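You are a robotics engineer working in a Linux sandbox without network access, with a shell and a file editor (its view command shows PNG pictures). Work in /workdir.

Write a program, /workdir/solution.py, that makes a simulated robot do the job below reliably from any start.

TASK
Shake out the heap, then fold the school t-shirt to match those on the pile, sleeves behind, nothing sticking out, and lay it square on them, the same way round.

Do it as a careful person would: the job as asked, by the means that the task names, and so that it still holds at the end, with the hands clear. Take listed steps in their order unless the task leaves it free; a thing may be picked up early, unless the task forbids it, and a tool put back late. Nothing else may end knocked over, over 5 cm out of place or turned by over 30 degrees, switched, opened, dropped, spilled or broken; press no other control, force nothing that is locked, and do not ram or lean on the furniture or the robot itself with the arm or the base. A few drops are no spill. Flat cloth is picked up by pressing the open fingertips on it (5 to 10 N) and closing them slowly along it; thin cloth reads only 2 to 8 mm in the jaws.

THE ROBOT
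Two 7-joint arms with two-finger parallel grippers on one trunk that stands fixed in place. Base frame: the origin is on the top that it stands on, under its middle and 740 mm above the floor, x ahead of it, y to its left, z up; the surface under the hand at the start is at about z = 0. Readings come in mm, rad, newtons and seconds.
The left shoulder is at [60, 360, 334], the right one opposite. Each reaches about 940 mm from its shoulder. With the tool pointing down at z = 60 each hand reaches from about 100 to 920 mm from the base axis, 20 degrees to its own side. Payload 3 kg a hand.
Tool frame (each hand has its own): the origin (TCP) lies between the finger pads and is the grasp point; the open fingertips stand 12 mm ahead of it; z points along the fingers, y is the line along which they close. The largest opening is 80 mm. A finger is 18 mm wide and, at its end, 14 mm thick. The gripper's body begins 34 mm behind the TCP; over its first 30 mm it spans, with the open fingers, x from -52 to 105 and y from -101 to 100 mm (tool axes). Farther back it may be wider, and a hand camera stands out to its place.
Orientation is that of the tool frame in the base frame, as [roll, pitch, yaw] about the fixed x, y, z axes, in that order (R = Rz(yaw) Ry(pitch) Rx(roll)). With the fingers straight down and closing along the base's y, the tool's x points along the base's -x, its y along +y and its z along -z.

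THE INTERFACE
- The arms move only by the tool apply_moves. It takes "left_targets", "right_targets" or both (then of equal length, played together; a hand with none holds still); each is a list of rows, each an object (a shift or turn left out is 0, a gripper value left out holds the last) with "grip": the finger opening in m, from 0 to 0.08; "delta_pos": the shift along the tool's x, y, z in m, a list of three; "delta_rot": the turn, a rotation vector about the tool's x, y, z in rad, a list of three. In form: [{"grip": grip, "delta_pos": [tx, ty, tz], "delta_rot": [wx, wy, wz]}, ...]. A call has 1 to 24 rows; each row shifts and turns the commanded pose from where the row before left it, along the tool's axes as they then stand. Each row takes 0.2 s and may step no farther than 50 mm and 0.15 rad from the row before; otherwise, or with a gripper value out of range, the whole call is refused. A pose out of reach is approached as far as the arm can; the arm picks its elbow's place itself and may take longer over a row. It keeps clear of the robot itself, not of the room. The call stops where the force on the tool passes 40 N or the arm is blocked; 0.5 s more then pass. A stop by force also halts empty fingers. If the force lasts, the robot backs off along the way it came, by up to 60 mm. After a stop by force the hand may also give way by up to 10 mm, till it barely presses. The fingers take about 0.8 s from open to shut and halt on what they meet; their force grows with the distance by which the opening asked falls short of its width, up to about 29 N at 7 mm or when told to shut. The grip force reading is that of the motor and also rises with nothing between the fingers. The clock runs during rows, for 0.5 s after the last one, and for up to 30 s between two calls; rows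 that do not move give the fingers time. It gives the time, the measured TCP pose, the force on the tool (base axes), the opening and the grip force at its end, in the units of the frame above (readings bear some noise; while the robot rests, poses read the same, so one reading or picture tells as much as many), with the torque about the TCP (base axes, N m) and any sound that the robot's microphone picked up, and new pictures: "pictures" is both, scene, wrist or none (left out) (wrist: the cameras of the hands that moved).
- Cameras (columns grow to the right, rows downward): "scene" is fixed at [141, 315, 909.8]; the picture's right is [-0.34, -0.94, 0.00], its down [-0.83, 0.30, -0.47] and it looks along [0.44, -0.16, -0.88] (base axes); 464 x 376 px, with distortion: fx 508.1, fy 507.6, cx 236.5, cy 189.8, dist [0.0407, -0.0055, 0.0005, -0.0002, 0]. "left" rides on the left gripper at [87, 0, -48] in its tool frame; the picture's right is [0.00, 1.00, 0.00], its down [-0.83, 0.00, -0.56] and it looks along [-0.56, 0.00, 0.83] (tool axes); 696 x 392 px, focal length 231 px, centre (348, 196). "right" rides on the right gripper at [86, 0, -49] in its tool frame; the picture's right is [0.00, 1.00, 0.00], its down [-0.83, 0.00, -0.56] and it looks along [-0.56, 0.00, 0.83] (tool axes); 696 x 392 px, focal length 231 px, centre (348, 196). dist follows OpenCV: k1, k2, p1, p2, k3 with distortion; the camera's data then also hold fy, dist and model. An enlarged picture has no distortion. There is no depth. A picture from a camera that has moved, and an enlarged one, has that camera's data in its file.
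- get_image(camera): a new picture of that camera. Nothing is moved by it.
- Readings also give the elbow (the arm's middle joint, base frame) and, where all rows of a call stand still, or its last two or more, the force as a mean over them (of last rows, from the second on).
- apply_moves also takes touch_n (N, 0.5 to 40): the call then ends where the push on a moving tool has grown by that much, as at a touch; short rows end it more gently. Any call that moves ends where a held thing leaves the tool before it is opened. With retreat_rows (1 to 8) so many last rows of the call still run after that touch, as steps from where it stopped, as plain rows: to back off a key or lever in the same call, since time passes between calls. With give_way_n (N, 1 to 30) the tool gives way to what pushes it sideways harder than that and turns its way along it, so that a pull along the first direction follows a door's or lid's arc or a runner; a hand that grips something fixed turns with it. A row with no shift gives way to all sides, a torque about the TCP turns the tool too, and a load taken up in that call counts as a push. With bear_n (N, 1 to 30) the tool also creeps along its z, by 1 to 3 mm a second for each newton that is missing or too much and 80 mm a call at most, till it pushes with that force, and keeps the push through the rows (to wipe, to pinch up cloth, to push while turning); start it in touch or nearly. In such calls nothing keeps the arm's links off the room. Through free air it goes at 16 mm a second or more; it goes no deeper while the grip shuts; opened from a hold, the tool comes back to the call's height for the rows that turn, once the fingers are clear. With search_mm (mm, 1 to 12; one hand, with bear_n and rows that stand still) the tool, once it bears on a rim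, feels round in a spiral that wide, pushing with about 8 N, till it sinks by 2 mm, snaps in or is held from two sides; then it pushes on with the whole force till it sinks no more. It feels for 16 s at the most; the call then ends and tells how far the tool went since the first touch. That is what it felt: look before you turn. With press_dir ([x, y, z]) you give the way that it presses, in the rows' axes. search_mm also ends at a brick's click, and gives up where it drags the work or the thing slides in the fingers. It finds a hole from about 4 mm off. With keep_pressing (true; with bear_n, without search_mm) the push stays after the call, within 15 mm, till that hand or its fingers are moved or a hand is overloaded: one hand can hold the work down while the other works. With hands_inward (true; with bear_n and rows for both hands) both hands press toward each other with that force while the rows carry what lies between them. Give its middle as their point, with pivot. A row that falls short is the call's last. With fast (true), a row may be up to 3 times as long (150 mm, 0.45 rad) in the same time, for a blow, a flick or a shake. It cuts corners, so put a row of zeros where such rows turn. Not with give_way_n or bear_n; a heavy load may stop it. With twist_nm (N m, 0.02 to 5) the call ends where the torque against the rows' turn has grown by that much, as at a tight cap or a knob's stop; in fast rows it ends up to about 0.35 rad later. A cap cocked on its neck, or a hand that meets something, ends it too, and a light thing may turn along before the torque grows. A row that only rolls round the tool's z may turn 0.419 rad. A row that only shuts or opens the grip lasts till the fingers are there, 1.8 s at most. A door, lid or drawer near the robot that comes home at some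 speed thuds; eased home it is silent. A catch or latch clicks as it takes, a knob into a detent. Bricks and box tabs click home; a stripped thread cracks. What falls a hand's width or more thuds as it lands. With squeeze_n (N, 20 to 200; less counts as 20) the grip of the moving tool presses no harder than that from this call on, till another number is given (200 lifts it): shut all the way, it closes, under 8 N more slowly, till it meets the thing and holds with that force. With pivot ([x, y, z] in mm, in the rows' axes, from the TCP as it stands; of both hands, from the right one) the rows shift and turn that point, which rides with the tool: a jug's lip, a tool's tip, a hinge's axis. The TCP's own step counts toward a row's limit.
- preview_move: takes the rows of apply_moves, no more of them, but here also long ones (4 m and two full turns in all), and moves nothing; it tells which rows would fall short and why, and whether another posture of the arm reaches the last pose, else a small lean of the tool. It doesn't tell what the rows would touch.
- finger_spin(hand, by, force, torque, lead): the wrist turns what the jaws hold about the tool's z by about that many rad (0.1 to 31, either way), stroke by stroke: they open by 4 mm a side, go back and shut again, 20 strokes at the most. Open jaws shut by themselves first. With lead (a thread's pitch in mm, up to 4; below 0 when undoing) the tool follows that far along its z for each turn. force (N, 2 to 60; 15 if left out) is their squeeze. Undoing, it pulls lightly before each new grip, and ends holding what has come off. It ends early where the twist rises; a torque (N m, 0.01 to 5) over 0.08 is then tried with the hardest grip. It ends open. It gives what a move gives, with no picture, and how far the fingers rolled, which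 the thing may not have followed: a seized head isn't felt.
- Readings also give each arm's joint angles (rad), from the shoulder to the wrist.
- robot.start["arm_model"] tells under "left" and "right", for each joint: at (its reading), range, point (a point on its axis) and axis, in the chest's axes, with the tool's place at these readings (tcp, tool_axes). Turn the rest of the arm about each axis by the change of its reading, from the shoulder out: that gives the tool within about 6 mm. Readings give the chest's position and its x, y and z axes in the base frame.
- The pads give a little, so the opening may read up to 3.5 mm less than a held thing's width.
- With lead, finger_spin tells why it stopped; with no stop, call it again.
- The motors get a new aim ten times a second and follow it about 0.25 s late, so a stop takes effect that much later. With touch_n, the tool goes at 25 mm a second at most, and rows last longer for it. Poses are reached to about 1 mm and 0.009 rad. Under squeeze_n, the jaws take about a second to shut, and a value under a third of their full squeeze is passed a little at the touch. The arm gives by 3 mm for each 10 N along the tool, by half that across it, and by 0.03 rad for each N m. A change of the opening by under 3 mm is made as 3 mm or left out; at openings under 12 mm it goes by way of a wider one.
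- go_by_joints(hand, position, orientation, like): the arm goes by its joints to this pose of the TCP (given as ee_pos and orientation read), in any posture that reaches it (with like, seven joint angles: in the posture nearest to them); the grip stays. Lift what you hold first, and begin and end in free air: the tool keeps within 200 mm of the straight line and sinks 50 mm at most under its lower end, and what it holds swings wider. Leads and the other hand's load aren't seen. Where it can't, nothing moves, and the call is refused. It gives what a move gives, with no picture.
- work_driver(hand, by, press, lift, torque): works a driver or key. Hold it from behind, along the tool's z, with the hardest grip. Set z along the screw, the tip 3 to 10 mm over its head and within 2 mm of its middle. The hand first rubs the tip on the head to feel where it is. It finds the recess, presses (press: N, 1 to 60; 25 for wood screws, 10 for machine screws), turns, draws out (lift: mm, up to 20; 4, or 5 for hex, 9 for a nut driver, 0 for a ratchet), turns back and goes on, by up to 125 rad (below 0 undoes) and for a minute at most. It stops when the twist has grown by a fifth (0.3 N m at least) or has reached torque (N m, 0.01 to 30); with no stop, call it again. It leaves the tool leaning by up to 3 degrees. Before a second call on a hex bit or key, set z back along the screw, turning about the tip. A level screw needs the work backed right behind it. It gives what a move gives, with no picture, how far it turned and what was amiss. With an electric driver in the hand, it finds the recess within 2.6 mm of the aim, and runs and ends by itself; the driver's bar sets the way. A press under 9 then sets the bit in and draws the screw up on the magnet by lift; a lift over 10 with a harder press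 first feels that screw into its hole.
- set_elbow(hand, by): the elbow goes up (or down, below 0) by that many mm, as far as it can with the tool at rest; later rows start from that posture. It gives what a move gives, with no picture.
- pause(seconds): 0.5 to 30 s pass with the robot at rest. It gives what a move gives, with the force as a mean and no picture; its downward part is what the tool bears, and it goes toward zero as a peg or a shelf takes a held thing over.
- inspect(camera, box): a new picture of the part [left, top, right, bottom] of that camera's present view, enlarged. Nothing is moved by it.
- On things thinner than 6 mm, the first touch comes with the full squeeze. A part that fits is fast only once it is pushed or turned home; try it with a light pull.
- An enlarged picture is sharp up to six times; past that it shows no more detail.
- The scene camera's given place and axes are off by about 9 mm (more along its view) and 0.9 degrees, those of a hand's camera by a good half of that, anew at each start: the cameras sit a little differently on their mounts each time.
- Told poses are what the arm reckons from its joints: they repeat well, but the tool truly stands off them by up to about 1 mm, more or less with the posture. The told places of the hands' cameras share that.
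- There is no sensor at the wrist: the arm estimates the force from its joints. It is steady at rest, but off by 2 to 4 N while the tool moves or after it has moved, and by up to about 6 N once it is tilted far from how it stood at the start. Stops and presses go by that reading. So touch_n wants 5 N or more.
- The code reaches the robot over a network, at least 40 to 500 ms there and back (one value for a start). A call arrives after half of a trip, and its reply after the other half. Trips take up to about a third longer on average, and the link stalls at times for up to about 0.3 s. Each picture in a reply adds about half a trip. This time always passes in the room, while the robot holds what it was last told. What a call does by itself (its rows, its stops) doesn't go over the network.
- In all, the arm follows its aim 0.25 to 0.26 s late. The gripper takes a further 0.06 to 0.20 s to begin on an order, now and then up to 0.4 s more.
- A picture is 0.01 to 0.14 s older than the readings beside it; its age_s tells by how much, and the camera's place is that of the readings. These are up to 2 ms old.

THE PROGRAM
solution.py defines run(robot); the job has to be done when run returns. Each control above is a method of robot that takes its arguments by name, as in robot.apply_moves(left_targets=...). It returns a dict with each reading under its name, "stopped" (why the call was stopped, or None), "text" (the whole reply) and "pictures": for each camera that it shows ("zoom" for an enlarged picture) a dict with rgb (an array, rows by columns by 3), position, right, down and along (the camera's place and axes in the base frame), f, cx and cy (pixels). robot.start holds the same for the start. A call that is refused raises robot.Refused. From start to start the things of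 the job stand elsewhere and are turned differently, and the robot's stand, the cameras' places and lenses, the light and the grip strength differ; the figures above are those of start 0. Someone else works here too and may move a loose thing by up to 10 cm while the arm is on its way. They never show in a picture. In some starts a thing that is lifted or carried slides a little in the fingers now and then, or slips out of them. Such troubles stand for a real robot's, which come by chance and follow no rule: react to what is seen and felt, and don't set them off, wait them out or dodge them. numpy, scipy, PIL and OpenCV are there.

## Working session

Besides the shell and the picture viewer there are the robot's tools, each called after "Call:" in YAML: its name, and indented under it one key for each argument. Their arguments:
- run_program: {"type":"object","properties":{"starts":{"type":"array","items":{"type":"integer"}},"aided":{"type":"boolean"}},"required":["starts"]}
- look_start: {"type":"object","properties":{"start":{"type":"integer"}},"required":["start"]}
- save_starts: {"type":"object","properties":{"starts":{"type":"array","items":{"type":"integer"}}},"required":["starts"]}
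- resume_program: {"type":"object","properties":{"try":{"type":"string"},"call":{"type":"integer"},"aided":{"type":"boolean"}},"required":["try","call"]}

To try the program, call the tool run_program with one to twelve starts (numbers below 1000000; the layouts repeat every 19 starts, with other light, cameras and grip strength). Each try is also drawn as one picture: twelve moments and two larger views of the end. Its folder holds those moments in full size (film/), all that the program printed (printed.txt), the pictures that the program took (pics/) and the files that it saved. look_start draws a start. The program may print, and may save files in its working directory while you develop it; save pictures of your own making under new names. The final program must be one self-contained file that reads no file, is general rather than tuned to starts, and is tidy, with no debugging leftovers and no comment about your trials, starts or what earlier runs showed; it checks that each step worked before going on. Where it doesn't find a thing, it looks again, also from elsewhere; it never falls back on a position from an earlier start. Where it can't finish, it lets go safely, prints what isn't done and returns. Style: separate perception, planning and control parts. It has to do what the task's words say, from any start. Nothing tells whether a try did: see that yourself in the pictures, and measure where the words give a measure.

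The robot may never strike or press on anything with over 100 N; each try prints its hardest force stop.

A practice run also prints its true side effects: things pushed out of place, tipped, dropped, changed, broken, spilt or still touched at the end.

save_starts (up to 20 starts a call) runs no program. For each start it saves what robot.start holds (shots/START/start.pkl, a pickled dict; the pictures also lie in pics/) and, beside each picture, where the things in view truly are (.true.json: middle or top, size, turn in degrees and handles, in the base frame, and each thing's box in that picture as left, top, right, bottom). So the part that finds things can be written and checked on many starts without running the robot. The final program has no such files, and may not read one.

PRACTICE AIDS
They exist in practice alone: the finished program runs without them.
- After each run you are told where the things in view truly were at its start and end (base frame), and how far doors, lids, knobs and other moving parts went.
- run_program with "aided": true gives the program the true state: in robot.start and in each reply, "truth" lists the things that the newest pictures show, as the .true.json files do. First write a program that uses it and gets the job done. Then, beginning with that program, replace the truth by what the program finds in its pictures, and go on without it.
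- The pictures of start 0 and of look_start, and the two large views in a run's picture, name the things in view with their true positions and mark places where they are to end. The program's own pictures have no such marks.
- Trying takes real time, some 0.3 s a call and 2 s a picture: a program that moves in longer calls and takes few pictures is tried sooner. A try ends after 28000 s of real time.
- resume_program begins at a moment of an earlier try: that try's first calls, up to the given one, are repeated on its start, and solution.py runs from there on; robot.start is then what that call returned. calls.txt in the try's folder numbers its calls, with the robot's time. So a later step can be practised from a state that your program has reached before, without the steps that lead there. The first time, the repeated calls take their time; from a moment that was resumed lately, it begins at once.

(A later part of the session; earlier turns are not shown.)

```bash
cd /workdir; cat src/e_plan.py src/f_fold.py
```

```text
# An action gives each working hand its key poses: over the cloth, down on it, shut on it,
# the way that it carries the cloth, and last its pose after letting go.

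HANG_ONE = 570.0                        # height at which the shirt hangs free from one point
DROP_ENDS, DROP_SLEEVES, DROP_HEM, DROP_SHOULDERS = 385.0, 315.0, 425.0, 400.0     # how far it hangs down from two points
SWEET_SPOT = np.array([400.0, 0.0])     # where both hands work most easily
SIDES = (1, -1)                         # left and right


@dataclass
class Grip:
    """Where the fingers are to meet, and the heading in which the outer one scoops."""
    point: np.ndarray
    inward: float
    leeway: float = 0.8
    opening: float = 40.0
    height: float = TOUCH

    def starts(self):
        """The ways to take it, as (cost, first three key poses)."""
        offsets = np.linspace(-self.leeway, self.leeway, 2 * int(np.ceil(self.leeway / 0.27)) + 1)
        for offset, flip in itertools.product(offsets, (0, np.pi)):
            closing = self.inward + offset
            yaw, open_at = closing - np.pi / 2 + flip, self.point - unit(closing) * self.opening / 2
            yield 14 * abs(offset), [pose(open_at, HOVER, yaw), pose(open_at, self.height, yaw), pose(self.point, self.height, yaw)]


def opening_for(keys):
    return 2 * norm(keys[2, :2] - keys[1, :2])


def edge_grip(point, direction, depth=26.0, **more):
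    return Grip(point + depth * unit(direction), direction, **more)


def side_grip(frame, point, side, **more):
    """A grip straight in from the left or right edge of cloth that lies along a frame."""
    return edge_grip(frame.world(point), frame.angle - side * np.pi / 2, **more)


def risen(key):
    return key + [0, 0, HOVER - 20, 0, 0]


def best_plan(plans):
    return max(filter(None, plans), key=lambda plan: plan[0], default=None)


def places(room, footprint, angles, pinches=(), count=60):
    """Frames in which a footprint lies free and given (hand, point)s are in easy reach, best first."""
    ticks = np.arange(-300, 301, 15)
    shifts = np.stack(np.meshgrid(ticks, ticks), -1).reshape(-1, 2)
    found = []
    for cost, angle in angles:
        turned = Frame(np.zeros(2), angle)
        origins = SWEET_SPOT + shifts - turned.world(np.mean(footprint, 0))
        spare = room.free(origins[:, None] + turned.world(footprint)).min(-1)
        for hand, point in pinches:
            points = origins + turned.world(point)
            spare = np.min([spare, room.arms[hand].radius(points) - 275, room.free(points) - 45,
                            -room.table.distance(points) - 75], 0)
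        merit = np.minimum(spare, 25) - cost - 0.03 * norm(shifts)
        found += [(merit[k], Frame(origins[k], angle)) for k in np.argsort(-merit)[:150]]
    frames = []
    for _, frame in sorted(found, key=lambda pair: -pair[0]):
        if all(norm(frame.origin - f.origin) + 200 * abs(frame.angle - f.angle) > 22 for f in frames):
            frames.append(frame)
            yield frame
            if len(frames) == count:
                return


def around(angle, most=0.6):
    return [(25 * abs(offset), angle + offset) for offset in np.arange(-most, most + 0.01, 0.15)]


def plan_trail(room, grip, toward):
    """Lift the shirt by one point, so that it hangs out, and trail it down toward the left (+1) or right."""
    footprint = [(x, y) for x in (0, -130, -260, -390, -500) for y in (-85, 85)]
    plans = []
    for hand in HANDS:
        if not 275 < room.arms[hand].radius(grip.point) < 780:
            continue
        first, last = HANDS[::toward]
        pinches = [(first, (0, 0)), (last, (-470, 80)), (last, (-470, -80))]
        for frame in places(room, footprint, around(toward * np.pi / 2), pinches, count=8):
            start, end = frame.world([-HANG_ONE + 20, 0]), frame.origin
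            options = []
            for cost, keys in grip.starts():
                lifted = pose((2 * grip.point + SWEET_SPOT) / 3, 300, keys[0][3])
                for yaw in wrap(frame.angle + np.arange(4) * np.pi / 2, keys[0][3]):
                    way = [lifted, pose((start + SWEET_SPOT) / 2, HANG_ONE, yaw), pose(start, HANG_ONE - 20, yaw), pose(end, 28, yaw)]
                    options.append((cost + 2 * abs(yaw - keys[0][3]), keys + way + [risen(way[-1])]))
            plans.append(room.choose({hand: options}))
            if plans[-1]:
                break
    return best_plan(plans)


def lay_keys(frame, across, yaw, drop, inset=0.0):
    """One hand's way from where the shirt hangs free to where it is laid; the lower end is dragged a little."""
    keys = [pose(frame.world([x, across]), z, yaw) for x, z in ((-drop - 20, drop + 35), (-drop + 60, drop - 45), (-130, 145))]
    keys.append(pose(frame.world([0, across - np.sign(across) * inset]), 24, yaw))
    return keys + [risen(keys[-1])]


def plan_hang(room, grips, frame, width, drop, inset=0.0):
    """Lift the shirt by two points, the first ending on the frame's left, and lay it in that frame."""
    span, middle = grips[0].point - grips[1].point, (grips[0].point + grips[1].point) / 2
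    hang = frame.world([-0.7 * drop, 0])
    plans = []
    for hands in (HANDS, HANDS[::-1]):
        natural = -np.pi / 2 + np.pi * (hands != HANDS)
        first, last = wrap(heading(span) + natural), wrap(frame.angle + np.pi / 2 + natural)
        if max(abs(first), abs(last)) > 2.1:
            continue
        turn, options = last - first, {}
        for hand, grip, side in zip(hands, grips, SIDES):
            options[hand] = []
            for cost, keys in grip.starts():
                carried = keys[0][3] + turn
                for extra in [0.0] + [wrap(frame.angle + flip - carried) for flip in (0, np.pi)]:
                    way = [pose(middle + (hang - middle) * t + side * unit(heading(span) + turn * t) * norm(span) / 2,
                                z, keys[0][3] + (turn + extra) * t)
                           for t, z in ((0, 110), (0.3, 270), (0.65, 400), (1, drop + 60))]
                    way += lay_keys(frame, side * width / 2, carried + extra, drop, inset)
                    options[hand].append((cost + 3 * abs(extra), keys + way))
        plan = room.choose(options)
        plans.append(plan and (plan[0] - 4 * abs(turn), plan[1]))
    return best_plan(plans)


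def plan_spread(room, pairs, angle, drop):
    """Hang the shirt from one of these pairs of grips and lay it out along a heading; gives the action and its frame."""
    away = np.cos(angle) > 0
    footprint = [(x, side * y) for x, y in ((20, 235 if away else 185), (-150, 170), (-0.9 * drop, 165)) for side in SIDES]
    pinches = [(hand, (x, side * np.cos(angle) * y)) for x, y in ((-275, 140), (0, 225))[:1 + away] for hand, side in zip(HANDS, SIDES)]
    width = max(norm(pairs[0][0].point - pairs[0][1].point), 440)
    for frame in places(room, footprint, around(angle), pinches, count=14):
        plan = best_plan(plan_hang(room, pair, frame, width, drop, inset=0 if away else 50) for pair in pairs)
        if plan:
            return *plan, frame, drop
    return None


def plan_lay(room, holding, frame, width, drop):
    """The way down for a shirt that hangs from both hands, as near to the frame as they can."""
    across = frame.local([holding[hand][:2] for hand in HANDS])[:, 1]
    sides = np.sign(across - across.mean())
    for back, inset, narrower in sorted(itertools.product((0, 15, 30, 60, 100), (0, 20, 40, 70), (0, 50, 150)), key=lambda c: 2 * c[0] + c[1] + c[2]):
        nearer = Frame(frame.world([-back, 0]), frame.angle)
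        plan = room.choose({hand: [(0.0, [holding[hand]] + lay_keys(nearer, side * (width - narrower) / 2, holding[hand][3], drop, inset))]
                            for hand, side in zip(HANDS, sides)})
        if plan:
            return plan[1]
    raise Trouble("no room to lay the shirt down")


def plan_look(room, point, height, hands):
    """A pose from which one hand's camera looks down on a point; the first of the hands that is near enough."""
    for hand in sorted(hands, key=lambda hand: max(room.arms[hand].radius(point), 640)):
        arm = room.arms[hand]
        for radius in np.arange(max(arm.radius(point) + 40, 300), 280, -20):
            key = arm.at(arm.azimuth(point), radius, height, 0.45)
            if arm.reach_slack(key) > 35 and room.choose({hand: [(0.0, [key, key])]}):
                return hand, key
    raise Trouble("no pose to look from")


def plan_sightings(room, hand, point):
    """Poses from which a hand's camera sees a point from different sides and heights."""
    arm = room.arms[hand]
    keys = [arm.at(arm.azimuth(point) + aside, arm.radius(point) + out, z, lean) + [0, 0, 0, turn, 0]
            for aside, out, z, turn, lean in ((0.0, 90, 250, 0.0, 0.5), (0.45, 110, 390, -1.5, 0.0), (0.0, 60, 440, 0.0, 0.45),
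                                              (-0.45, 110, 400, 1.4, 0.0), (0.0, 170, 420, 2.4, -0.2))]
    return [key for key in keys if room.choose({hand: [(0.0, [key, key])]})]


# The shirt is folded face down, hem away from the robot: first each side onto the back,
# then the collar end onto the hem, which turns the front up.

HEM_GRIP = 20.0         # how far from the hem the shirt is taken at its corners
SWEEP = 42.0            # how far the opened fingers stroke on over a turned edge, to lay it down


def plan_by_hem(room, shirt, place):
    """Hang the shirt from the corners of its hem and lay it out."""
    grips = [edge_grip(shirt.hem.world(shirt.corner(side)), shirt.hem.angle + np.pi + side * np.pi / 4, depth=30, leeway=np.pi / 4)
             for side in SIDES]
    for back, shift in ((0, 0), (10, 0), (10, 20), (10, -20), (25, 0)):
        frame = Frame(place.world([-HEM_GRIP - back, shift]), place.angle)
        plan = plan_hang(room, grips, frame, norm(grips[0].point - grips[1].point), DROP_HEM)
        if plan:
            return plan[0] - back, plan[1], frame
    return None


def arc(key, end, rise, sweep, roundness=1.0):
    """Key poses that carry an edge over a fold, set it down at the end point and stroke on over it."""
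    t = np.linspace(0, 1, 9)[1:, None]
    share = roundness * (1 - np.cos(np.pi * t)) / 2 + (1 - roundness) * t
    keys = key + np.r_[end - key[:3], 0, 0] * share + np.sin(np.pi * t) * [0, 0, rise, 0, 0]
    swept = keys[-1] + np.r_[sweep * unit(heading(end - key[:3])), 12, 0, 0]
    return [*keys, swept, risen(swept)]


def plan_side_fold(room, shirt, side, line):
    """Fold one side onto the back, by a point near the hem and by the sleeve.

    The line gives the fold's distance from the shirt's axis at these two points.
    """
    hem, corner, sleeve = shirt.hem, shirt.corner(side), shirt.sleeve(side)
    back = HEM_GRIP - min(corner[0], 0)
    sleeve = [sleeve[0] + 8, side * shirt.reach(side, -sleeve[0] - 8)]
    choices = [[(0.0, side_grip(hem, (-back, side * max(shirt.reach(side, back + 6), abs(corner[1]))), side, depth=24, leeway=0.5, opening=36))],
               [(0.2 * (depth - 26), side_grip(hem, sleeve, side, depth=depth, leeway=1.0, opening=40))
                for depth in np.arange(26, max(abs(sleeve[1]) - 170, 27), 18)]]
    ways = [[], []]
    for way, grips, fold, sweep in zip(ways, choices, line, (0.6 * SWEEP, SWEEP)):
        for extra, grip in grips:
            back, out = hem.local(grip.point)
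            end = np.r_[hem.world([back, 2 * side * fold - out]), 25]
            way += [(cost / 2 + extra, keys + arc(keys[2], end, 0.4 * norm(end[:2] - grip.point), sweep)) for cost, keys in grip.starts()]
    return best_plan(room.choose(dict(zip(hands, ways)), 15) for hands in (HANDS, HANDS[::-1]))


def plan_half_fold(room, strip, wanted):
    """Turn the collar end of the strip over onto the hem end, so that the packet has the wanted length.

    Where the hands would come too near the table's rim, they first drag the strip toward them.
    """
    hem, plans = strip.hem, []
    fold = wanted + 6 - strip.length
    for drag, sweep in sorted(itertools.product((0, 20, 40, 60, 85), (SWEEP, 25, 10)), key=lambda c: c[0] - 2 * c[1]):
        ways = []
        for side in SIDES:
            across = side * np.clip(strip.reach(side, strip.length - 55) - 14, 68, 88)
            back = max(strip.end(across) + TAKE[0], TAKE[0] + 4 - strip.length)
            start, end = hem.world([[back - drag, across], [2 * fold - back - drag, across]])
            ways.append([])
            for cost, keys in Grip(hem.world([back, across]), hem.angle, leeway=0.27, opening=42, height=TOUCH + 3).starts():
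                dragged = pose(start, 30, keys[2][3])
                way = np.array(keys + [dragged] + arc(dragged, np.r_[end, 36], 0.42 * norm(end - start), sweep, 0.6))
                for first, last in ((0, 0), (0, -0.2), (-0.1, -0.2)):
                    leans = np.interp(np.arange(len(way)), [3, 9], [first, last])
                    ways[-1].append((cost + drag / 20 + (SWEEP - sweep) / 4 - 5 * last, np.c_[way[:, :4], leans]))
        plans.append(room.choose(dict(zip(HANDS, ways)), 10))
        if sum(map(bool, plans)) > 2:
            break
    return best_plan(plans)


TAKE = [28.0]


def folding_place(room):
    """The frame for the hem of the flat shirt that leaves the hands most room for all folds."""
    def shirt_at(hem, ahead):
        return Shirt(None, Frame(hem.world([ahead, 0]), hem.angle), FLAT_WIDTH)

    planners = [lambda hem: plan_by_hem(room, shirt_at(hem, 0), hem),
                lambda hem: plan_side_fold(room, shirt_at(hem, 0), -1, (90, 90)),
                lambda hem: plan_side_fold(room, shirt_at(hem, 0), 1, (90, 90)),
                lambda hem: plan_half_fold(room, shirt_at(hem, -15), 220)]
    pinches = [("left", (0, 135)), ("right", (0, -135)), ("left", (-400, 78)), ("right", (-400, -78))]
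    rated = []
    for hem in places(room, FLAT_SHIRT[::25], around(0.0, 0.3), pinches, count=50):
        merits = [plan[0] for plan in itertools.takewhile(bool, (planner(hem) for planner in planners))]
        if len(merits) == len(planners):
            rated.append((min(merits) + 0.1 * sum(merits) - 10 * abs(hem.angle) + min(room.free(hem.world(FLAT_SHIRT)).min(), 20) / 2, hem))
        if len(rated) == 10:
            break
    if not rated:
        raise Trouble("no room on the table to lay the shirt out")
    return best_plan(rated)[1]


# The way of a carried packet's grips: the share of the way to the pile, how far back they swing, and their height.
CARRY_WAY = [(0, 8, 70), (0, 50, 140), (0, 90, 200), (0.1, 85, 238), (0.5, 85, 240), (1, 100, 235),
             (1, 100, 195), (1, 62, 172), (1, 27, 135), (1, 6, 100), (1, 0, 76)]


def plan_carry(room, packet):
    """Take the packet by both sides near its open end, so that the fold hangs down, and lay it on the pile.

    The hands only fit beside each other if they close on a slant. The one that scoops away
    from the fold shortens the cloth on its side, and makes up for that when it lays it down.
    """
    start, goal, plans = packet.frame, room.pile.frame, []
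    turn = wrap(goal.angle - start.angle)
    for slant in (0.85, -0.85, 1.0, -1.0, 1.15, -1.15):
        options = {hand: [] for hand in HANDS}
        for hand, side in zip(HANDS, SIDES):
            forward = np.sign(side * slant)
            hold = packet.size / 2 * [1, side] + [6 * forward - 62, -22 * side]
            grip = Grip(start.world(hold), start.angle - side * np.pi / 2 + slant, leeway=0, opening=54, height=TOUCH + 8)
            for (_, keys), lean in itertools.product(grip.starts(), (0, -0.15, -0.3)):
                for share, back, z in CARRY_WAY:
                    frame = Frame(start.origin + share * (goal.origin - start.origin), start.angle + share * turn)
                    back += share * (14 if forward > 0 else -4)
                    keys = keys + [pose(frame.world(hold - [back, 0]), z, keys[2][3] + share * turn, lean * min(2 * share, 1))]
                options[hand].append((20 * abs(slant) - 10 * lean, keys + [risen(keys[-1])]))
        plans.append(room.choose(options, 15))
    return best_plan(plans)
```

```bash
cd /workdir; cat src/g_control.py src/h_job.py
```

```text
# ------------------------------------------------------------------- control

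class Hands:
    """Moves the two hands and checks what comes of it."""

    def __init__(self, robot, room):
        self.robot, self.room, self.reading = robot, room, robot.start
        self.shut = set()
        self.mounts = dict.fromkeys(HANDS, np.zeros(6))

    def send(self, control, **arguments):
        try:
            self.reading = getattr(self.robot, control)(**arguments)
        except self.robot.Refused as refusal:
            raise Trouble(f"refused: {refusal}") from refusal
        return self.reading

    def placed(self, hand):
        turn = Rotation.from_euler("xyz", self.reading[hand + "_orientation"]).as_matrix()
        return np.array(self.reading[hand + "_ee_pos"], float), turn

    def pose(self, hand):
        position, turn = self.placed(hand)
        azimuth = self.room.arms[hand].azimuth(position)
        lean = np.arctan2(-turn[:2, 2] @ unit(azimuth), -turn[2, 2])
        upright = Rotation.from_rotvec(-lean * np.r_[unit(azimuth + np.pi / 2), 0]).as_matrix() @ turn
        return np.r_[position, heading(-upright[:, 0]), lean]

    def poses(self):
        return {hand: self.pose(hand) for hand in HANDS}

    def width(self, hand):
        return self.reading[hand + "_grip_width"]

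    def rows(self, paths, step, tilts, turn_step=0.13):
        """Rows that take the hands through their key poses together, each tilted by its rotation vector."""
        keys = {}
        for hand, path in paths.items():
            here = self.pose(hand)
            here[3:] = wrap(here[3], path[0][3]), path[0][4]
            keys[hand] = np.array([here, *path])
        gaps = np.max([np.maximum(norm(np.diff(k[:, :3], axis=0)) / step, np.abs(np.diff(k[:, 3:], axis=0)).max(-1) / turn_step)
                       for k in keys.values()], 0)
        elapsed = np.r_[0, np.cumsum(np.maximum(gaps, 1e-6))]
        ticks = np.linspace(0, elapsed[-1], int(np.ceil(elapsed[-1])) + 1)[1:]
        moves = {}
        for hand, k in keys.items():
            arm = self.room.arms[hand]
            dense = arm.eased(np.stack([np.interp(ticks, elapsed, column) for column in k.T], -1))
            position, turn = self.placed(hand)
            turns = np.concatenate([[turn], Rotation.from_rotvec(tilts.get(hand, [0, 0, 0])).as_matrix() @ arm.rotation(dense)])
            moves[hand] = (turns, np.diff([position, *dense[:, :3]], axis=0),
                           Rotation.from_matrix(turns[:-1].transpose(0, 2, 1) @ turns[1:]).as_rotvec())
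        parts = np.ceil(np.max([norm(move[2]) for move in moves.values()], 0) / 0.145 + 1e-9).astype(int)
        return {hand: [{"delta_pos": list(shift @ start @ Rotation.from_rotvec(spin * k / n).as_matrix() / n / 1000),
                        "delta_rot": list(spin / n)}
                       for start, shift, spin, n in zip(*move, parts) for k in range(n)]
                for hand, move in moves.items()}

    def follow(self, paths, step=45.0, opening=None, tilts=None):
        """Go through the key poses, and check that the hands arrive."""
        rows = self.rows(paths, step, tilts or {})
        for hand, width in (opening or {}).items():
            rows[hand][0]["grip"] = width / 1000
        for first in range(0, len(next(iter(rows.values()))), 24):
            reply = self.send("apply_moves", **{hand + "_targets": r[first:first + 24] for hand, r in rows.items()})
            if reply["stopped"] or "out of reach" in reply["text"]:
                break
        if any(norm(self.placed(hand)[0] - path[-1][:3]) > 12 for hand, path in paths.items()):
            raise Trouble(reply["stopped"] or "a hand fell short of its way")

    def straighten(self):
        """Bring an empty arm whose elbow has wandered back into its upright plane."""
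        for hand, arm in self.room.arms.items():
            off = np.abs(self.reading[hand + "_joint angles"] - arm.joints(self.pose(hand)))
            if off[2] > 0.9 or off[4] > 1.2:
                with contextlib.suppress(Trouble):
                    if self.pose(hand)[2] < CRUISE:
                        self.follow({hand: [np.r_[self.pose(hand)[:2], CRUISE + 10, self.pose(hand)[3:]]]})
                    here = arm.eased(self.pose(hand))
                    self.send("go_by_joints", hand=hand, position=list(here[:3]), like=list(arm.joints(here)),
                              orientation=list(Rotation.from_matrix(arm.rotation(here)).as_euler("xyz")))

    def travel(self, goal, opening=None):
        """Take the empty hands to their poses; a hand without one is parked."""
        goal = {hand: goal.get(hand, self.room.parked(hand)) for hand in HANDS}
        for attempt in range(3):
            self.straighten()
            try:
                return self.follow(self.room.route(self.poses(), goal, wary=attempt > 0), opening=opening)
            except Trouble:
                if attempt == 2:
                    raise
                if attempt == 1:
                    self.part()

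    def part(self):
        """Swing each empty hand a little to its own side, out of the other's way."""
        for hand, arm in self.room.arms.items():
            here = self.pose(hand)
            aside = 0.3 * np.sign(arm.shoulder[1])
            key = pose(arm.at(arm.azimuth(here) + aside, min(arm.radius(here), 480), 0), max(here[2], CRUISE), here[3] + aside)
            with contextlib.suppress(Trouble):
                self.follow({hand: [np.r_[here[:2], key[2], here[3:]], key]})

    def scoop(self, action, press, tilt):
        """Press the open fingertips on the cloth and draw the outer one in to the inner one.

        The tilt lets the outer finger reach the table while the inner one stands on thick cloth.
        """
        inwards = {hand: unit(heading(keys[2] - keys[1])) for hand, keys in action.items()}
        self.follow({hand: [keys[1] + [0, 0, 25, 0, 0], keys[1] + [0, 0, 6, 0, 0]] for hand, keys in action.items()},
                    tilts={hand: [tilt * y, -tilt * x, 0] for hand, (x, y) in inwards.items()})
        rows = {}
        for hand, keys in action.items():
            opening = opening_for(keys) / 1000
            shift = [0, np.sign(inwards[hand] @ self.placed(hand)[1][:2, 1]) * opening / 8, 0]
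            closing = [{"grip": opening * share, "delta_pos": shift} for share in (0.75, 0.5, 0.25, 0)]
            rows[hand + "_targets"] = [{"grip": opening}] * 3 + closing + [{"grip": 0.0, "delta_pos": [1e-5, 0, 0]}] * 2
        self.shut |= set(action)
        self.send("apply_moves", bear_n=press, **rows)

    def pinch(self, action, press=6.5, tilt=0.0):
        """Take hold of the cloth; a hand that comes up empty tries once more, a little farther in."""
        self.travel({hand: keys[0] for hand, keys in action.items()}, {hand: opening_for(keys) for hand, keys in action.items()})
        self.scoop(action, press, tilt)
        again = {hand: keys + 0.4 * (keys[2] - keys[1]) for hand, keys in action.items() if not self.holds(hand)}
        if again:
            self.follow({hand: [self.pose(hand) + [0, 0, 8, 0, 0]] for hand in again})
            self.let_go(again, max(map(opening_for, again.values())))
            self.scoop(again, press, tilt)
        self.check_hold(action)

    def holds(self, hand):
        return 0.8 < self.width(hand) < 25

    def check_hold(self, hands):
        if not all(map(self.holds, hands)):
            raise Trouble("no cloth between the fingers")

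    def carry(self, paths, step=45.0):
        self.follow(paths, step)
        self.check_hold(paths)

    def shake(self, hands, stroke, times=2):
        """Flick the held shirt to and fro along a vector."""
        rows = {}
        for hand in hands:
            local = np.asarray(stroke) @ self.placed(hand)[1] / 1000
            rows[hand + "_targets"] = [{"delta_pos": list(local * way)} for way in (1, -1) * times + (0, 0)]
        self.send("apply_moves", fast=True, **rows)
        self.check_hold(hands)

    def stretch(self, most):
        """Draw the hands apart till the cloth is taut between them; gives their distance."""
        span = self.placed("left")[0] - self.placed("right")[0]
        count = int(np.clip(np.ceil((most - norm(span)) / 40), 1, 24))
        step = span / norm(span) * max(most - norm(span), 2) / 2000 / count
        self.send("apply_moves", touch_n=5, **{
            hand + "_targets": [{"delta_pos": list(side * step @ self.placed(hand)[1])}] * count
            for hand, side in zip(HANDS, (1, -1))})
        self.check_hold(HANDS)
        return norm(self.placed("left")[0] - self.placed("right")[0])

    def open(self, hands, opening):
        self.send("apply_moves", **{hand + "_targets": [{"grip": opening / 1000}] for hand in hands})
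        self.shut -= set(hands)

    def let_go(self, hands, opening=36.0):
        """Open the fingers and lift them clear."""
        self.open(hands, opening)
        poses = {hand: self.pose(hand) for hand in hands}
        low = {hand: [here + [0, 0, 25, 0, 0], np.r_[here[:2], max(HOVER, here[2] + 50), here[3:]]]
               for hand, here in poses.items() if here[2] < HOVER - 5}
        if low:
            self.follow(low, 30)

    def set_down(self):
        """After a mishap, lower whatever is still held and let go of it."""
        poses = {hand: self.pose(hand) for hand in self.shut}
        if any(map(self.holds, poses)):
            floors = {hand: 45 + PILE_TOP * (self.room.pile.distance(here[:2]) < 110) for hand, here in poses.items()}
            with contextlib.suppress(Trouble):
                self.follow({hand: [np.r_[here[:2], min(here[2], floors[hand]), here[3:]]] for hand, here in poses.items()})
        self.let_go(HANDS, 50)

    def picture(self, hand):
        return corrected(self.robot.get_image(camera=hand)["pictures"][hand], self.mounts[hand])

    def close_up(self, hand, picture, points, z, margin=25.0):
        """An enlarged picture of the part of a view that holds these points."""
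        corners = np.concatenate([points + margin * unit(k * np.pi / 2) for k in range(4)])
        column, row, _ = project(picture, corners, z)
        rows, columns = picture["rgb"].shape[:2]
        box = np.clip([column.min(), row.min(), column.max(), row.max()], 0, [columns, rows] * 2)
        return corrected(self.robot.inspect(camera=hand, box=[int(v) for v in box])["pictures"]["zoom"], self.mounts[hand])


# ------------------------------------------------------------------- the job

TIME_ALLOWED = 520.0    # seconds after which nothing is begun anew
SOFT_EDGE = 10.0        # a folded shirt is this much larger than it looks from above


class Job:
    """Looks before every step, and takes the step that the shirt's state calls for."""

    def __init__(self, robot):
        self.room = Room({hand: Arm(robot.start, hand) for hand in HANDS})
        self.hands = Hands(robot, self.room)
        self.where = None       # the middle of the shirt, as last seen or laid
        self.place = None       # where the hem is to lie for folding
        self.size = None        # length and width of the shirts on the pile
        self.folding = None     # the shirt, while it is being folded
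        self.steps, self.mishaps = [], 0
        self.dice = np.random.default_rng(0)

    def time_left(self):
        return self.hands.reading["time"] < TIME_ALLOWED

    def survey(self):
        """Find the table, the pile and the heap."""
        room, pictures = self.room, []
        for azimuth in (-0.35, 0.45):
            self.hands.travel({hand: arm.at(azimuth * np.sign(arm.shoulder[1]), 360, 540, 0.5)
                               for hand, arm in room.arms.items()}, dict.fromkeys(HANDS, 80))
            pictures += [self.hands.picture(hand) for hand in HANDS]
        table = find_table(pictures)
        if table is None:
            raise Trouble("the table is not to be seen")
        plan = Map(Frame(np.zeros(2), 0.0), 1000, 3)
        views = [find_patches(picture, plan, 40, lambda points: table.distance(points) < 350) for picture in pictures]
        piles = [box for box in map(find_pile, views) if box]
        if not piles:
            raise Trouble("the pile is not to be seen")
        room.pile = min(piles, key=lambda box: box.size.prod())
        heaps = [p for view in views for p in view if p.whole and room.pile.distance(p.centre) > 60 and p.area > 15000]
        if not heaps:
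            raise Trouble("the heap is not to be seen")
        heap = min(heaps, key=lambda patch: max(table.distance(patch.centre), 0) + patch.area / 1000)
        self.where = heap.centre
        known = table.frame.local([*table.corners(), *(heap.centre + 70 * unit(table.frame.angle + np.arange(4) * np.pi / 2))])
        room.table = Box.between(table.frame, known.min(0), known.max(0))

    def view(self, point, height):
        """Look down on a point; gives the hand that looks, and its picture."""
        hand, key = plan_look(self.room, point, height, self.eyes())
        self.hands.travel({hand: key}, dict.fromkeys(HANDS, 80))
        return hand, self.hands.picture(hand)

    def eyes(self):
        """The hands, first the one on the pile's side, whose camera does the measuring."""
        return sorted(HANDS, key=lambda hand: self.room.arms[hand].radius(self.room.pile.frame.origin))

    def calibrate(self):
        """Find out how the measuring camera sits, by looking at the print on the pile from several sides."""
        hand, point, sightings = self.eyes()[0], self.room.pile.frame.origin, []
        for key in plan_sightings(self.room, hand, point):
            with contextlib.suppress(Trouble):
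                self.hands.travel({hand: key})
                picture = self.hands.picture(hand)
                for patch in find_patches(picture, Map(Frame(point, 0.0), 200), PILE_TOP)[:1]:
                    disc = patch.marks()[0]
                    if len(disc) > 1200:
                        sightings.append((picture, disc.mean(0)))
        if len(sightings) > 2:
            self.hands.mounts[hand] = fit_mount(sightings)

    def look_at_pile(self, z):
        """A close top view of the pile and of whatever touches it."""
        point = self.room.pile.frame.origin
        for attempt in range(3):
            hand, picture = self.view(point, 440 + 50 * attempt)
            patches = find_patches(picture, Map(Frame(point, 0.0), 450, 2), z)
            if patches:
                patch = min(patches, key=lambda patch: norm(patch.centre - point))
                close = self.hands.close_up(hand, picture, patch.ring, z, 80)
                patches = find_patches(close, Map(Frame(patch.centre, 0.0), 300), z)
            if patches:
                return min(patches, key=lambda patch: norm(patch.centre - point))
        raise Trouble("the pile is not to be seen")

    def measure_pile(self):
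        """Find out exactly where the pile is now."""
        pile = find_packet(self.look_at_pile(PILE_TOP - 5))
        if pile is None:
            raise Trouble("the pile is covered")
        moved = norm(pile.box.frame.origin - self.room.pile.frame.origin) > 25
        self.room.pile, self.size = pile.box, pile.box.size + SOFT_EDGE
        if moved or self.place is None:
            self.place = folding_place(self.room)

    def look(self, z=6.0):
        """A close top view of the shirt."""
        room = self.room

        def allowed(points):
            return ~hidden_by(room.pile, picture, points, z) & (room.table.distance(points) < 120)

        for attempt in range(5):
            hand, picture = self.view(self.where, 440 + 30 * attempt)
            pile = find_pile(find_patches(picture, Map(room.pile.frame, 330, 2), PILE_TOP - 5))
            if pile and attempt == 0 and hand == self.eyes()[0] and norm(pile.frame.origin - room.pile.frame.origin) > 35:
                self.measure_pile()
                continue
            patches = find_patches(picture, Map(Frame(self.where, 0.0), 900, 3), z, allowed)
            if not patches:
                self.where = SWEET_SPOT + 150 * unit(attempt * 2.1)
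                continue
            off, self.where = norm(patches[0].centre - self.where), patches[0].centre
            if off < 110 and patches[0].whole or attempt > 2:
                close = self.hands.close_up(hand, picture, patches[0].ring, z)
                patches = find_patches(close, Map(Frame(self.where, 0.0), 380), z, allowed)
                if patches:
                    return patches[0]
        raise Trouble("the shirt is not to be seen")

    @contextlib.contextmanager
    def guarded(self):
        """If a step goes wrong, say so and let go, ready to look again."""
        try:
            yield
        except Trouble as trouble:
            print("Looking again:", trouble)
            self.mishaps += 1
            self.hands.set_down()

    # Opening the shirt out

    def shake_out(self, patch, choices=()):
        """Lift the shirt by one end, shake it out and trail it down on the table.

        The choices, tried first, are a point to take and the side on which it is to end.
        """
        points = np.r_[patch.ring[find_tips(patch)], patch.ring[::40]]
        merit = norm(points - patch.centre) + self.dice.uniform(0, min(40 * self.steps.count("shake"), 150), len(points))
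        choices = [*choices, *((point, -1) for point in points[np.argsort(-merit)][:12])]
        plans = (plan_trail(self.room, edge_grip(point, inward(patch, point)), toward) for point, toward in choices)
        plan = next(filter(None, plans), None)
        if plan is None:
            raise Trouble("the shirt lies out of reach")
        (hand, keys), = plan[1].items()
        self.steps.append("shake")
        self.hands.pinch(plan[1])
        self.hands.carry({hand: keys[3:5]})
        self.hands.shake([hand], [0, 0, -110], 3)
        self.hands.carry({hand: keys[5:6]})
        self.hands.carry({hand: keys[6:7]})
        self.where = (keys[5, :2] + keys[6, :2]) / 2
        self.hands.let_go([hand])

    def lay(self, ways, frame):
        self.hands.carry({hand: keys[-5:-4] for hand, keys in ways.items()})
        self.hands.carry({hand: keys[-4:-1] for hand, keys in ways.items()})
        self.where = frame.world([-180, 0])
        self.hands.let_go(HANDS)

    def spread(self, action, frame, drop):
        """Hang the shirt from two points, pull it taut and lay it out."""
        self.hands.pinch(action)
        self.hands.carry({hand: keys[3:7] for hand, keys in action.items()})
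        width = self.hands.stretch(570) - 28
        self.lay(plan_lay(self.room, self.hands.poses(), frame, width, drop), frame)

    def lay_flat(self, action, frame):
        """Hang the shirt from its hem and lay it out."""
        self.hands.pinch(action)
        self.hands.carry({hand: keys[3:7] for hand, keys in action.items()})
        self.lay(action, frame)

    def open_out(self, patch, shirt):
        """Take the best step that brings the shirt nearer to lying flat and face down."""
        room, face = self.room, shirt.face() if shirt else 0

        def by_points(points, orders, angle, drop):
            grips = [edge_grip(point, inward(patch, point)) for point in points]
            return plan_spread(room, [grips[::order] for order in orders], angle, drop)

        sleeves, ends = find_sleeves(patch), farthest_pair(patch)
        if shirt:
            sleeves = shirt.hem.world([shirt.sleeve(side) for side in SIDES])
        choices = [("hem", shirt and face <= 0 and (self.steps[-1:] != ["hem"] or shirt.is_flat(0)),
                    lambda: plan_by_hem(room, shirt, self.place), self.lay_flat),
                   ("sleeves", sleeves is not None, lambda: by_points(sleeves, (face,) if face else SIDES, np.pi, DROP_SLEEVES), self.spread),
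                   ("ends", not shirt and norm(ends[0] - ends[1]) > 435 and self.steps[-1:] != ["ends"],
                    lambda: by_points(ends, SIDES, 0.0, DROP_ENDS), self.spread)]
        for name, suits, planner, step in choices:
            if suits and self.steps and self.steps[-2:] != [name] * 2 and (plan := planner()):
                self.steps.append(name)
                return step(*plan[1:])
        crosswise = [(shirt.hem.world(shirt.sleeve(side)), -side * face) for side in SIDES] if face else []
        return self.shake_out(patch, crosswise)

    # Folding

    def turn_over(self, plan, tilt=0.0):
        """Carry the cloth over a fold, let go and stroke the edge down."""
        if plan is None:
            raise Trouble("no room for the fold")
        self.hands.pinch(plan[1], tilt=tilt)
        self.hands.carry({hand: keys[3:-2] for hand, keys in plan[1].items()})
        self.hands.open(HANDS, 30)
        self.hands.follow({hand: keys[-2:] for hand, keys in plan[1].items()}, 25)

    def fold_line(self, shirt, side):
        """How far from the shirt's axis a side is to be folded, at the hem and at the shoulder."""
        half, other = self.size[1] / 2 - 5, shirt.edge(-side)
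        if other.max() < half + 40:
            half += np.clip((half + 5 - np.median(other)) / 2, -8, 8)
        return np.array([half, half])

    def can_fold(self, shirt):
        return (all(plan_side_fold(self.room, shirt, side, self.fold_line(shirt, side)) for side in SIDES)
                and plan_half_fold(self.room, shirt, self.size[0]))

    def fold(self, patch):
        """Make the next fold: a side onto the back or, after both, the collar end onto the hem.

        Tells whether the shirt lay fit for that.
        """
        half, seen = self.size[1] / 2, Shirt(patch, self.folding.hem, self.folding.width)
        if seen.length < FLAT_LENGTH or self.steps[-7:] == ["fold"] * 7:
            return False
        open_sides = [side for side in SIDES if np.median(seen.edge(side)) > half + 35]
        shirt = self.folding = realign(patch, self.folding, open_sides)
        if any(np.abs(shirt.edge(side) - half).max() > 30 for side in SIDES if side not in open_sides):
            return False
        self.steps.append("fold")
        if open_sides:
            side = max(open_sides, key=lambda side: shirt.edge(side).max())
            self.turn_over(plan_side_fold(self.room, shirt, side, self.fold_line(shirt, side)))
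        else:
            self.turn_over(plan_half_fold(self.room, shirt, self.size[0]), tilt=0.08)
            self.where = shirt.hem.world([-130, 0])
        return True

    # Laying it on the pile

    def stack(self):
        """Carry the packet onto the pile; gives what is amiss with it there."""
        self.measure_pile()
        packet = find_packet(self.look(18))
        plan = packet and plan_carry(self.room, packet.box)
        if plan is None:
            raise Trouble("no clear way onto the pile")
        self.steps.append("stack")
        self.hands.pinch(plan[1], 8.0, tilt=0.12)
        self.hands.carry({hand: keys[3:9] for hand, keys in plan[1].items()}, 38)
        self.hands.carry({hand: keys[9:-1] for hand, keys in plan[1].items()}, 25)
        self.hands.let_go(HANDS, 50)
        top = find_packet(self.look_at_pile(PILE_TOP + 12))
        return top.faults(self.size) if top else ["not folded"]

    def step(self):
        """Look and take one step; gives the list of faults once the shirt is on the pile."""
        patch = self.look(10 if self.folding else 6)
        if self.folding:
            if self.fold(patch):
                return None
            packet = find_packet(patch)
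            if packet and not (packet.faults(self.size) and self.time_left()):
                return self.stack()
            self.folding = None
        shirt = find_shirt(patch)
        if self.steps and shirt and shirt.face() < 0 and shirt.is_flat(7 * self.steps.count("hem")) and self.can_fold(shirt):
            self.folding = shirt
            self.steps.append("flat")
            self.fold(patch)
        else:
            self.open_out(patch, shirt)
        return None

    def work(self):
        self.survey()
        self.calibrate()
        self.measure_pile()
        while self.mishaps < 15 and (self.time_left() or self.folding):
            with self.guarded():
                faults = self.step()
                if faults is not None:
                    return faults
        return ["the shirt is not folded and on the pile"]


def run(robot):
    job = Job(robot)
    try:
        faults = job.work()
    except Trouble as trouble:
        faults = [str(trouble)]
    with contextlib.suppress(Trouble):
        job.hands.set_down()
        job.hands.travel({})
    print("Not done: " + ", ".join(faults) if faults else "Done: the shirt lies folded on the pile.")
```

```bash
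cd /workdir; cat dev/hooks.py dev/trace.py exp/e40.py; cat tmp/t4.py dev/vlib.py dev/fake.py dev/rows.py dev/seq.py dev/pm.py tmp/v1.py tmp/ed.py; ls runs | tail -60; ls runs/040* | head -40
```

```text
# dev hooks
import builtins, pickle, time, traceback, os
np.set_printoptions(precision=1, suppress=True, linewidth=200)
T0=time.time()
def log(*a):
    with open('log.txt','a') as f: builtins.print(*a,file=f)
class Spy:
    def __init__(s,robot): s.r=robot; s.start=robot.start; s.Refused=robot.Refused; s.n=0; s.truth={}; s.note(robot.start)
    def note(s,r):
        for t in r.get('truth') or []:
            k=t['name']
            if k.startswith('folded'): k+=' top' if t['centre'][2]>30 else ' low'
            s.truth['shirt' if 'own_corners' in t else k]=t
    def __getattr__(s,name):
        def f(**kw):
            r=getattr(s.r,name)(**kw); s.n+=1; s.note(r)
            if name not in('get_image','inspect'):
                hs=[h for h in HANDS if h+'_targets' in kw or kw.get('hand')==h]
                log(f"#{s.n} {name[:5]} {[k for k in kw if 'targets' not in k and k not in('position','orientation','like')] or ''} t={r['time']:.0f}/{time.time()-T0:.0f}",*[f"{h[0]}:{np.round(r[h+'_ee_pos']).astype(int)} F{np.round(r[h+'_wrist_force']).astype(int)} w{r[h+'_grip_width']} q{np.round(r[h+'_joint angles'],1) if abs(r[h+'_joint angles'][2])>0.9 or 'approach' in r['text'] else ''}" for h in hs],(r['stopped'] or '')[:150],*[l[:200] for l in r['text'].split('\n') if 'approach' in l])
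            return r
        return f
def keep(name,patch,spy,**more):
    pickle.dump(dict(origin=patch.plan.frame.origin,half=patch.plan.half,step=patch.plan.step,rgb=np.clip(patch.rgb,0,255).astype('u1'),mask=np.packbits(patch.mask),truth=dict(spy.truth),call=spy.n,**more),open(name+'.pkl','wb'))
def resumed(robot,k=16):
    if 'arm_model' not in robot.start:
        st=pickle.load(open(f'/workdir/shots/{k}/start.pkl','rb'))
        for key in ('arm_model','chest axes','chest position'): robot.start[key]=st[key]
    return Spy(robot)
def shirt(spy):
    t=spy.truth.get('shirt')
    if t: log('   shirt',t['own_corners'],'neck',t['neck'],'open',t['lies_open'],'top',t['top_z'],'c',t['centre'],[(k[-3:],v['centre'][:2],v.get('turn')) for k,v in spy.truth.items() if k.startswith('folded')])
def snap(name,picture,centre,half,z,step=1.0):
    rgb,_=Map(Frame(np.array(centre,float),0.0),half,step).draw(picture,z); cv2.imwrite(name+'.png',np.clip(rgb,0,255).astype('u1')[::-1,::-1,::-1])
def variant():
    k=0
    while True:
        try: os.mkdir(f'/workdir/tmp/var{k}'); log('VARIANT',k); return k
        except FileExistsError: k+=1
def job_from(spy,folder,view):
    d=pickle.load(open(f'/workdir/runs/{folder}/{view}.pkl','rb')); r=d['room']; job=Job(spy)
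    job.room.table=Box(Frame(r[0],r[1]),r[2]); job.room.pile=Box(Frame(r[3],r[4]),r[5]); job.size=r[5]+SOFT_EDGE; job.steps=list(d['steps'])
    n=d['rgb'].shape[0]; p=Patch(Map(Frame(d['origin'],0.0),d['half'],d['step']),d['rgb'].astype('f4'),np.unpackbits(d['mask'])[:n*n].reshape(n,n).astype(bool),True)
    job.where=p.centre; job.place=Frame(np.array([570.,0]),0.); spy.truth.update(d['truth']); job.hands.mounts.update(d.get('mounts',{})); return job,p
def local_truth(spy,frame,tag):
    t=spy.truth['shirt']; P=np.array(t['own_corners']+[t['neck'],t['centre']],float)
    log('  ',tag,*[f"{n}{np.round(np.r_[frame.local(q[:2]),q[2]]).astype(int)}" for n,q in zip(('H0','H1','S2','S3','N','C'),P)],'top',t['top_z'])
_run=run
def run(robot):
    spy=Spy(robot) if 'arm_model' in robot.start else resumed(robot); count=[0]
    global print
    def print(*a): builtins.print(*a); log('PRINT',*a)
    def wrap_look(name):
        old=getattr(Job,name)
        def f(self,*a):
            p=old(self,*a); k=count[0]; count[0]+=1
            keep(f'v{k:02d}',p,spy,steps=list(self.steps),kind=name,mounts=self.hands.mounts,room=(self.room.table.frame.origin,self.room.table.frame.angle,self.room.table.size,self.room.pile.frame.origin,self.room.pile.frame.angle,self.room.pile.size))
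            log(f'LOOK v{k:02d} {name}{a} call {spy.n} t={self.hands.reading["time"]:.0f} after {self.steps[-1:]} area {p.area:.0f}'); shirt(spy)
            try:
                s=find_shirt(p); q=find_packet(p)
                if s: log(f'   SHIRT hem {s.hem.origin} {s.hem.angle:.2f} w {s.width:.0f} L {s.length:.0f} face {s.face()} flat {s.is_flat(0)} corners {[round(norm(s.corner(q)-[0,q*s.width/2])) for q in SIDES]} neck {s.neck():.0f} sleeves {s.sleeve(1)} {s.sleeve(-1)}')
                if q: log(f'   PACKET {q.box.frame.origin} {np.degrees(q.box.frame.angle):.1f} {q.box.size} excess {q.excess:.0f} disc {q.disc} fill {p.area/q.box.size.prod():.2f}',self.size is not None and q.faults(self.size))
            except Exception: log(traceback.format_exc())
            return p
        setattr(Job,name,f)
    wrap_look('look'); wrap_look('look_at_pile')
    def wrap_fn(name,show):
        old=globals()[name]
        def f(*a,**k):
            t=time.time(); r=old(*a,**k); log(f'   {name} {time.time()-t:.1f}s',r and show(r)); return r
        globals()[name]=f
    wrap_fn('folding_place',lambda q:(q.origin,round(q.angle,2))); wrap_fn('plan_tow',lambda r:(round(r[0]),list(r[1])))
    wrap_fn('plan_half_fold',lambda r:(round(r[0]),{h:k[2] for h,k in r[1].items()})); wrap_fn('plan_side_fold',lambda r:(round(r[0]),{h:k[2] for h,k in r[1].items()})); wrap_fn('plan_spread',lambda r:(r[2].origin,round(r[2].angle,2))); wrap_fn('realign',lambda r:(r.hem.origin,round(r.hem.angle,2),round(r.length),r.reach(1,np.arange(20,400,40)),r.reach(-1,np.arange(20,400,40))))
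    for nm in ('lay_flat','spread'):
        def mk(old,nm):
            def f(self,a,fr,*m): log('   STEP',self.steps[-1],fr.origin,round(fr.angle,2),{h:np.round(self.room.arms[h].eased(k[2]),2) for h,k in a.items()}); return old(self,a,fr,*m)
            return f
        setattr(Job,nm,mk(getattr(Job,nm),nm))
    old_line=Job.fold_line
    def fl(self,s,side): r=old_line(self,s,side); log('   LINE',side,r,'edges',s.edge(1),s.edge(-1)); return r
    Job.fold_line=fl
    try: (globals().get('main') or _run)(spy)
    except Exception: log(traceback.format_exc())
    log('END')
def main(spy):
    global TIME_ALLOWED
    TIME_ALLOWED=260
    DIP[0]=bool(variant()%2); log('DIP',DIP)
    _run(spy)
exec(open('/workdir/dev/vlib.py').read())
import re,sys
def getroom(k):
    return roomof(getv(f'/workdir/runs/039_start{k}/v01.pkl'),k)
if __name__=='__main__':
  for k in map(int,sys.argv[1:]) if sys.argv[1:] else (0,2,3,4,5,6,7,8,9,10,12,13):
    room=getroom(k); t=time.time()
    try: P=folding_place(room)
    except Trouble as e: print(k,e); continue
    out=f"{k} rim {room.table.corners()[:,0].max():.0f} place {P.origin} {P.angle:.2f} free {room.free(P.world(FLAT_SHIRT)).min():.0f} t{time.time()-t:.1f}"
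    S=Shirt(None,P,314)
    sf=[plan_side_fold(room,S,s,(90,90)) for s in SIDES]; hf=plan_half_fold(room,S,220); dp=plan_by_hem(room,S,P,1,True)
    out+=f" folds {[x and round(x[0]) for x in sf+[hf,dp]]} half {hf[1]['left'][3][:2]}->{hf[1]['left'][-2][:2]}"
    end=(hf[1]['left'][-2][:2]+hf[1]['right'][-2][:2])/2
    tw=plan_tow(room,Box(Frame(end+unit(P.angle)*(55-110),P.angle),np.array([220,190.])))
    out+=f" tow {tw and (round(tw[0]),list(tw[1]))}"
    for f in sorted(glob.glob(f'/workdir/runs/039_start{k}/v*.pkl')):
        p=getv(f)
        if p.d['steps'][-1:]==['ends'] and (sl:=find_sleeves(p)) is not None:
            g=[edge_grip(q,inward(p,q)) for q in sl]; t=time.time(); pl=plan_spread(room,[g,g[::-1]],np.pi,DROP_SLEEVES)
            out+=f" T {pl and (round(pl[0]),pl[2].origin,round(pl[2].angle,2),pl[1]['left'][-2][:2],pl[1]['right'][-2][:2])} t{time.time()-t:.1f}"; break
    print(out.replace('array','').replace('np.float64',''),flush=True)
exec(open('/workdir/dev/util.py').read()); exec(source())
def getv(f):
    d=pickle.load(open(f,'rb')); n=d['rgb'].shape[0]
    p=Patch(Map(Frame(d['origin'],0.0),d['half'],d['step']),d['rgb'].astype('f4'),np.unpackbits(d['mask'])[:n*n].reshape(n,n).astype(bool),True)
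    p.d=d; p.C=np.array(d['truth']['shirt']['own_corners'],float) if 'shirt' in d.get('truth',{}) else None; p.name=f.split('runs/')[-1].replace('_start','_').replace('.pkl',''); return p
def drawv(p,gain=1.4,crop=(60,60)):
    im=show(p.rgb*gain)
    if p.C is not None:
        for k,c in enumerate(p.C):
            q=px(p.plan,c[:2]); cv2.circle(im,tuple(map(int,q)),5,(0,0,255),-1); cv2.putText(im,['H0','H1','S2','S3'][k],(int(q[0])+8,int(q[1])),0,0.7,(0,255,255),2)
    return im
def trim(im,p,a=(110,60),text=''):
    im=np.ascontiguousarray(im[a[0]:-a[0],a[1]:-a[1]]); cv2.putText(im,p.name+' '+text,(5,22),0,0.75,(255,255,255),2); return im
def roomof(p,k=16):
    st=pickle.load(open(f'/workdir/shots/{k}/start.pkl','rb')); room=Room({h:Arm(st,h) for h in HANDS}); r=p.d['room']
    room.table=Box(Frame(r[0],r[1]),r[2]); room.pile=Box(Frame(r[3],r[4]),r[5]); return room
# kinematic stand-in for offline checks of planning and control
class Fake:
    class Refused(Exception): pass
    def __init__(s,k=16):
        s.start=pickle.load(open(f'/workdir/shots/{k}/start.pkl','rb')); s.r=dict(s.start); s.r['text']=''; s.A={h:Arm(s.start,h) for h in HANDS}
    def apply_moves(s,**kw):
        r=dict(s.r)
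        for h in HANDS:
            rows=kw.get(h+'_targets')
            if rows is None: continue
            assert 1<=len(rows)<=24
            p=np.array(r[h+'_ee_pos'],float); R=Rotation.from_euler('xyz',r[h+'_orientation']).as_matrix(); m=3 if kw.get('fast') else 1
            for row in rows:
                d=np.array(row.get('delta_pos',[0,0,0])); w=np.array(row.get('delta_rot',[0,0,0.])); assert norm(d)<=.05*m and norm(w)<=.15*m,(d,w)
                p=p+R@d*1000; R=R@Rotation.from_rotvec(w).as_matrix()
                if 'grip' in row: r[h+'_grip_width']=max(3,row['grip']*1000)
            r[h+'_ee_pos']=list(p); r[h+'_orientation']=list(Rotation.from_matrix(R).as_euler('xyz')); r[h+'_joint angles']=[0]*7
        r['time']+=0.5+0.2*max(len(kw.get(h+'_targets',[])) for h in HANDS); s.r=r; return r
exec(open('/workdir/dev/vlib.py').read())
run,scale,n=sys.argv[1],float(sys.argv[2]),int(sys.argv[3]); ims=[]
for k in sys.argv[4:]:
    k,_,first=k.partition(':'); row=[]
    for f in sorted(glob.glob(f'/workdir/runs/{run}_start{k}/v*.pkl')):
        p=getv(f)
        if int(p.name[-2:])<int(first or 2) or (p.d.get('kind')!='look' and p.d['steps'][-1:]!=['stack']): continue
        im=drawv(p,1.35) if p.d.get('kind')=='look' else show(p.rgb*1.35)
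        im=im[100:-100,70:-70] if im.shape[0]>700 else im[20:-20]
        im=np.ascontiguousarray(im); cv2.putText(im,p.name[4:]+' '+(p.d['steps'] or [''])[-1][:5],(5,48),0,1.7,(0,0,0),8); cv2.putText(im,p.name[4:]+' '+(p.d['steps'] or [''])[-1][:5],(5,48),0,1.7,(255,255,255),3); row.append(im)
    row+=[row[0]*0]*(-len(row)%n); ims+=row
sheet(ims,n,scale)
exec(open('/workdir/dev/vlib.py').read())
cols,scale=int(sys.argv[1]),float(sys.argv[2]); ims=[]
for pat in sys.argv[3:]:
    for f in sorted(glob.glob(f'/workdir/runs/{pat}.pkl')):
        p=getv(f); im=drawv(p,1.35) if p.d.get('kind')=='look' else show(p.rgb*1.35)
        n=im.shape[0]; 
        if n>700: im=im[90:-90,50:-50]
        else: im=im[10:-10]
        im=np.ascontiguousarray(im); cv2.putText(im,p.name[4:]+' '+(p.d['steps'] or [''])[-1],(5,32),0,1.2,(255,255,255),3); ims.append(im)
sheet(ims,cols,scale)
import sys,cv2,glob,numpy as np
cols,w=int(sys.argv[1]),int(sys.argv[2]); ims=[]
for pat in sys.argv[3:]:
    for f in sorted(glob.glob('/workdir/runs/'+pat)):
        im=cv2.imread(f); h=int(w*0.62); s=min(w/im.shape[1],h/im.shape[0]); im=cv2.resize(im,None,fx=s,fy=s,interpolation=cv2.INTER_AREA)
        c=np.zeros((h,w,3),'u1'); c[:im.shape[0],:im.shape[1]]=im[:h,:w]; cv2.putText(c,f.split('/')[3][:3]+' '+f.split('/')[-1][:-4],(4,16),0,0.5,(0,255,255),1); ims.append(c)
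ims+=[ims[0]*0]*(-len(ims)%cols)
cv2.imwrite('/workdir/tmp/m.png',np.vstack([np.hstack(ims[i:i+cols]) for i in range(0,len(ims),cols)]))
exec(open('/workdir/dev/vlib.py').read())
ims=[]
for run in sys.argv[1].split(','):
  for f in sorted(glob.glob(f'/workdir/runs/{run}_start*/v*.pkl')):
    p=getv(f); st=(p.d['steps'] or [''])[-1]
    if p.d.get('kind','look')=='look' and any(st.startswith(s) for s in sys.argv[2].split(',')) and (len(sys.argv)<6 or not st.startswith('shake')):
        im=drawv(p,1.35)[90:-90,50:-50]; im=np.ascontiguousarray(im); t=p.name+' '+st
        cv2.putText(im,t,(5,42),0,1.4,(0,0,0),8); cv2.putText(im,t,(5,42),0,1.4,(255,255,255),3); ims.append(im)
sheet(ims,int(sys.argv[3]),float(sys.argv[4]))
def sub(f,a,b,n=1):
    f='/workdir/src/'+f; s=open(f).read(); assert s.count(a)>=1,(f,a); open(f,'w').write(s.replace(a,b) if n==0 else s.replace(a,b,n))
def cut(f,a,b,new):
    f='/workdir/src/'+f; s=open(f).read(); i=s.index(a); j=s.index(b,i) if b else len(s); open(f,'w').write(s[:i]+new+s[j:])
031_start35
032_start35
033_start1
034_start11
035_start17
036_start17
037_start0
037_start10
037_start12
037_start13
037_start2
037_start3
037_start4
037_start5
037_start6
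037_start7
037_start8
037_start9
038_start0
038_start10
038_start12
038_start13
038_start2
038_start3
038_start4
038_start5
038_start6
038_start7
038_start8
038_start9
039_start0
039_start10
039_start12
039_start13
039_start2
039_start3
039_start4
039_start5
039_start6
039_start7
039_start8
039_start9
040_start0
040_start10
040_start12
040_start13
040_start2
040_start3
040_start4
040_start5
040_start6
040_start7
040_start8
040_start9
041_start12
042_start6
043_start12
044_start6
045_start12
046_start12
runs/040_start0:
calls.txt
film
film.png
log.txt
pics
printed.txt
solution.py
v00.pkl
v01.pkl
v02.pkl
v03.pkl
v04.pkl
v05.pkl
v06.pkl
v07.pkl
v08.pkl
v09.pkl
v10.pkl
v11.pkl

runs/040_start10:
calls.txt
film
film.png
log.txt
pics
printed.txt
solution.py
v00.pkl
v01.pkl
v02.pkl
v03.pkl
v04.pkl
v05.pkl
v06.pkl
v07.pkl
v08.pkl
v09.pkl
v10.pkl
```

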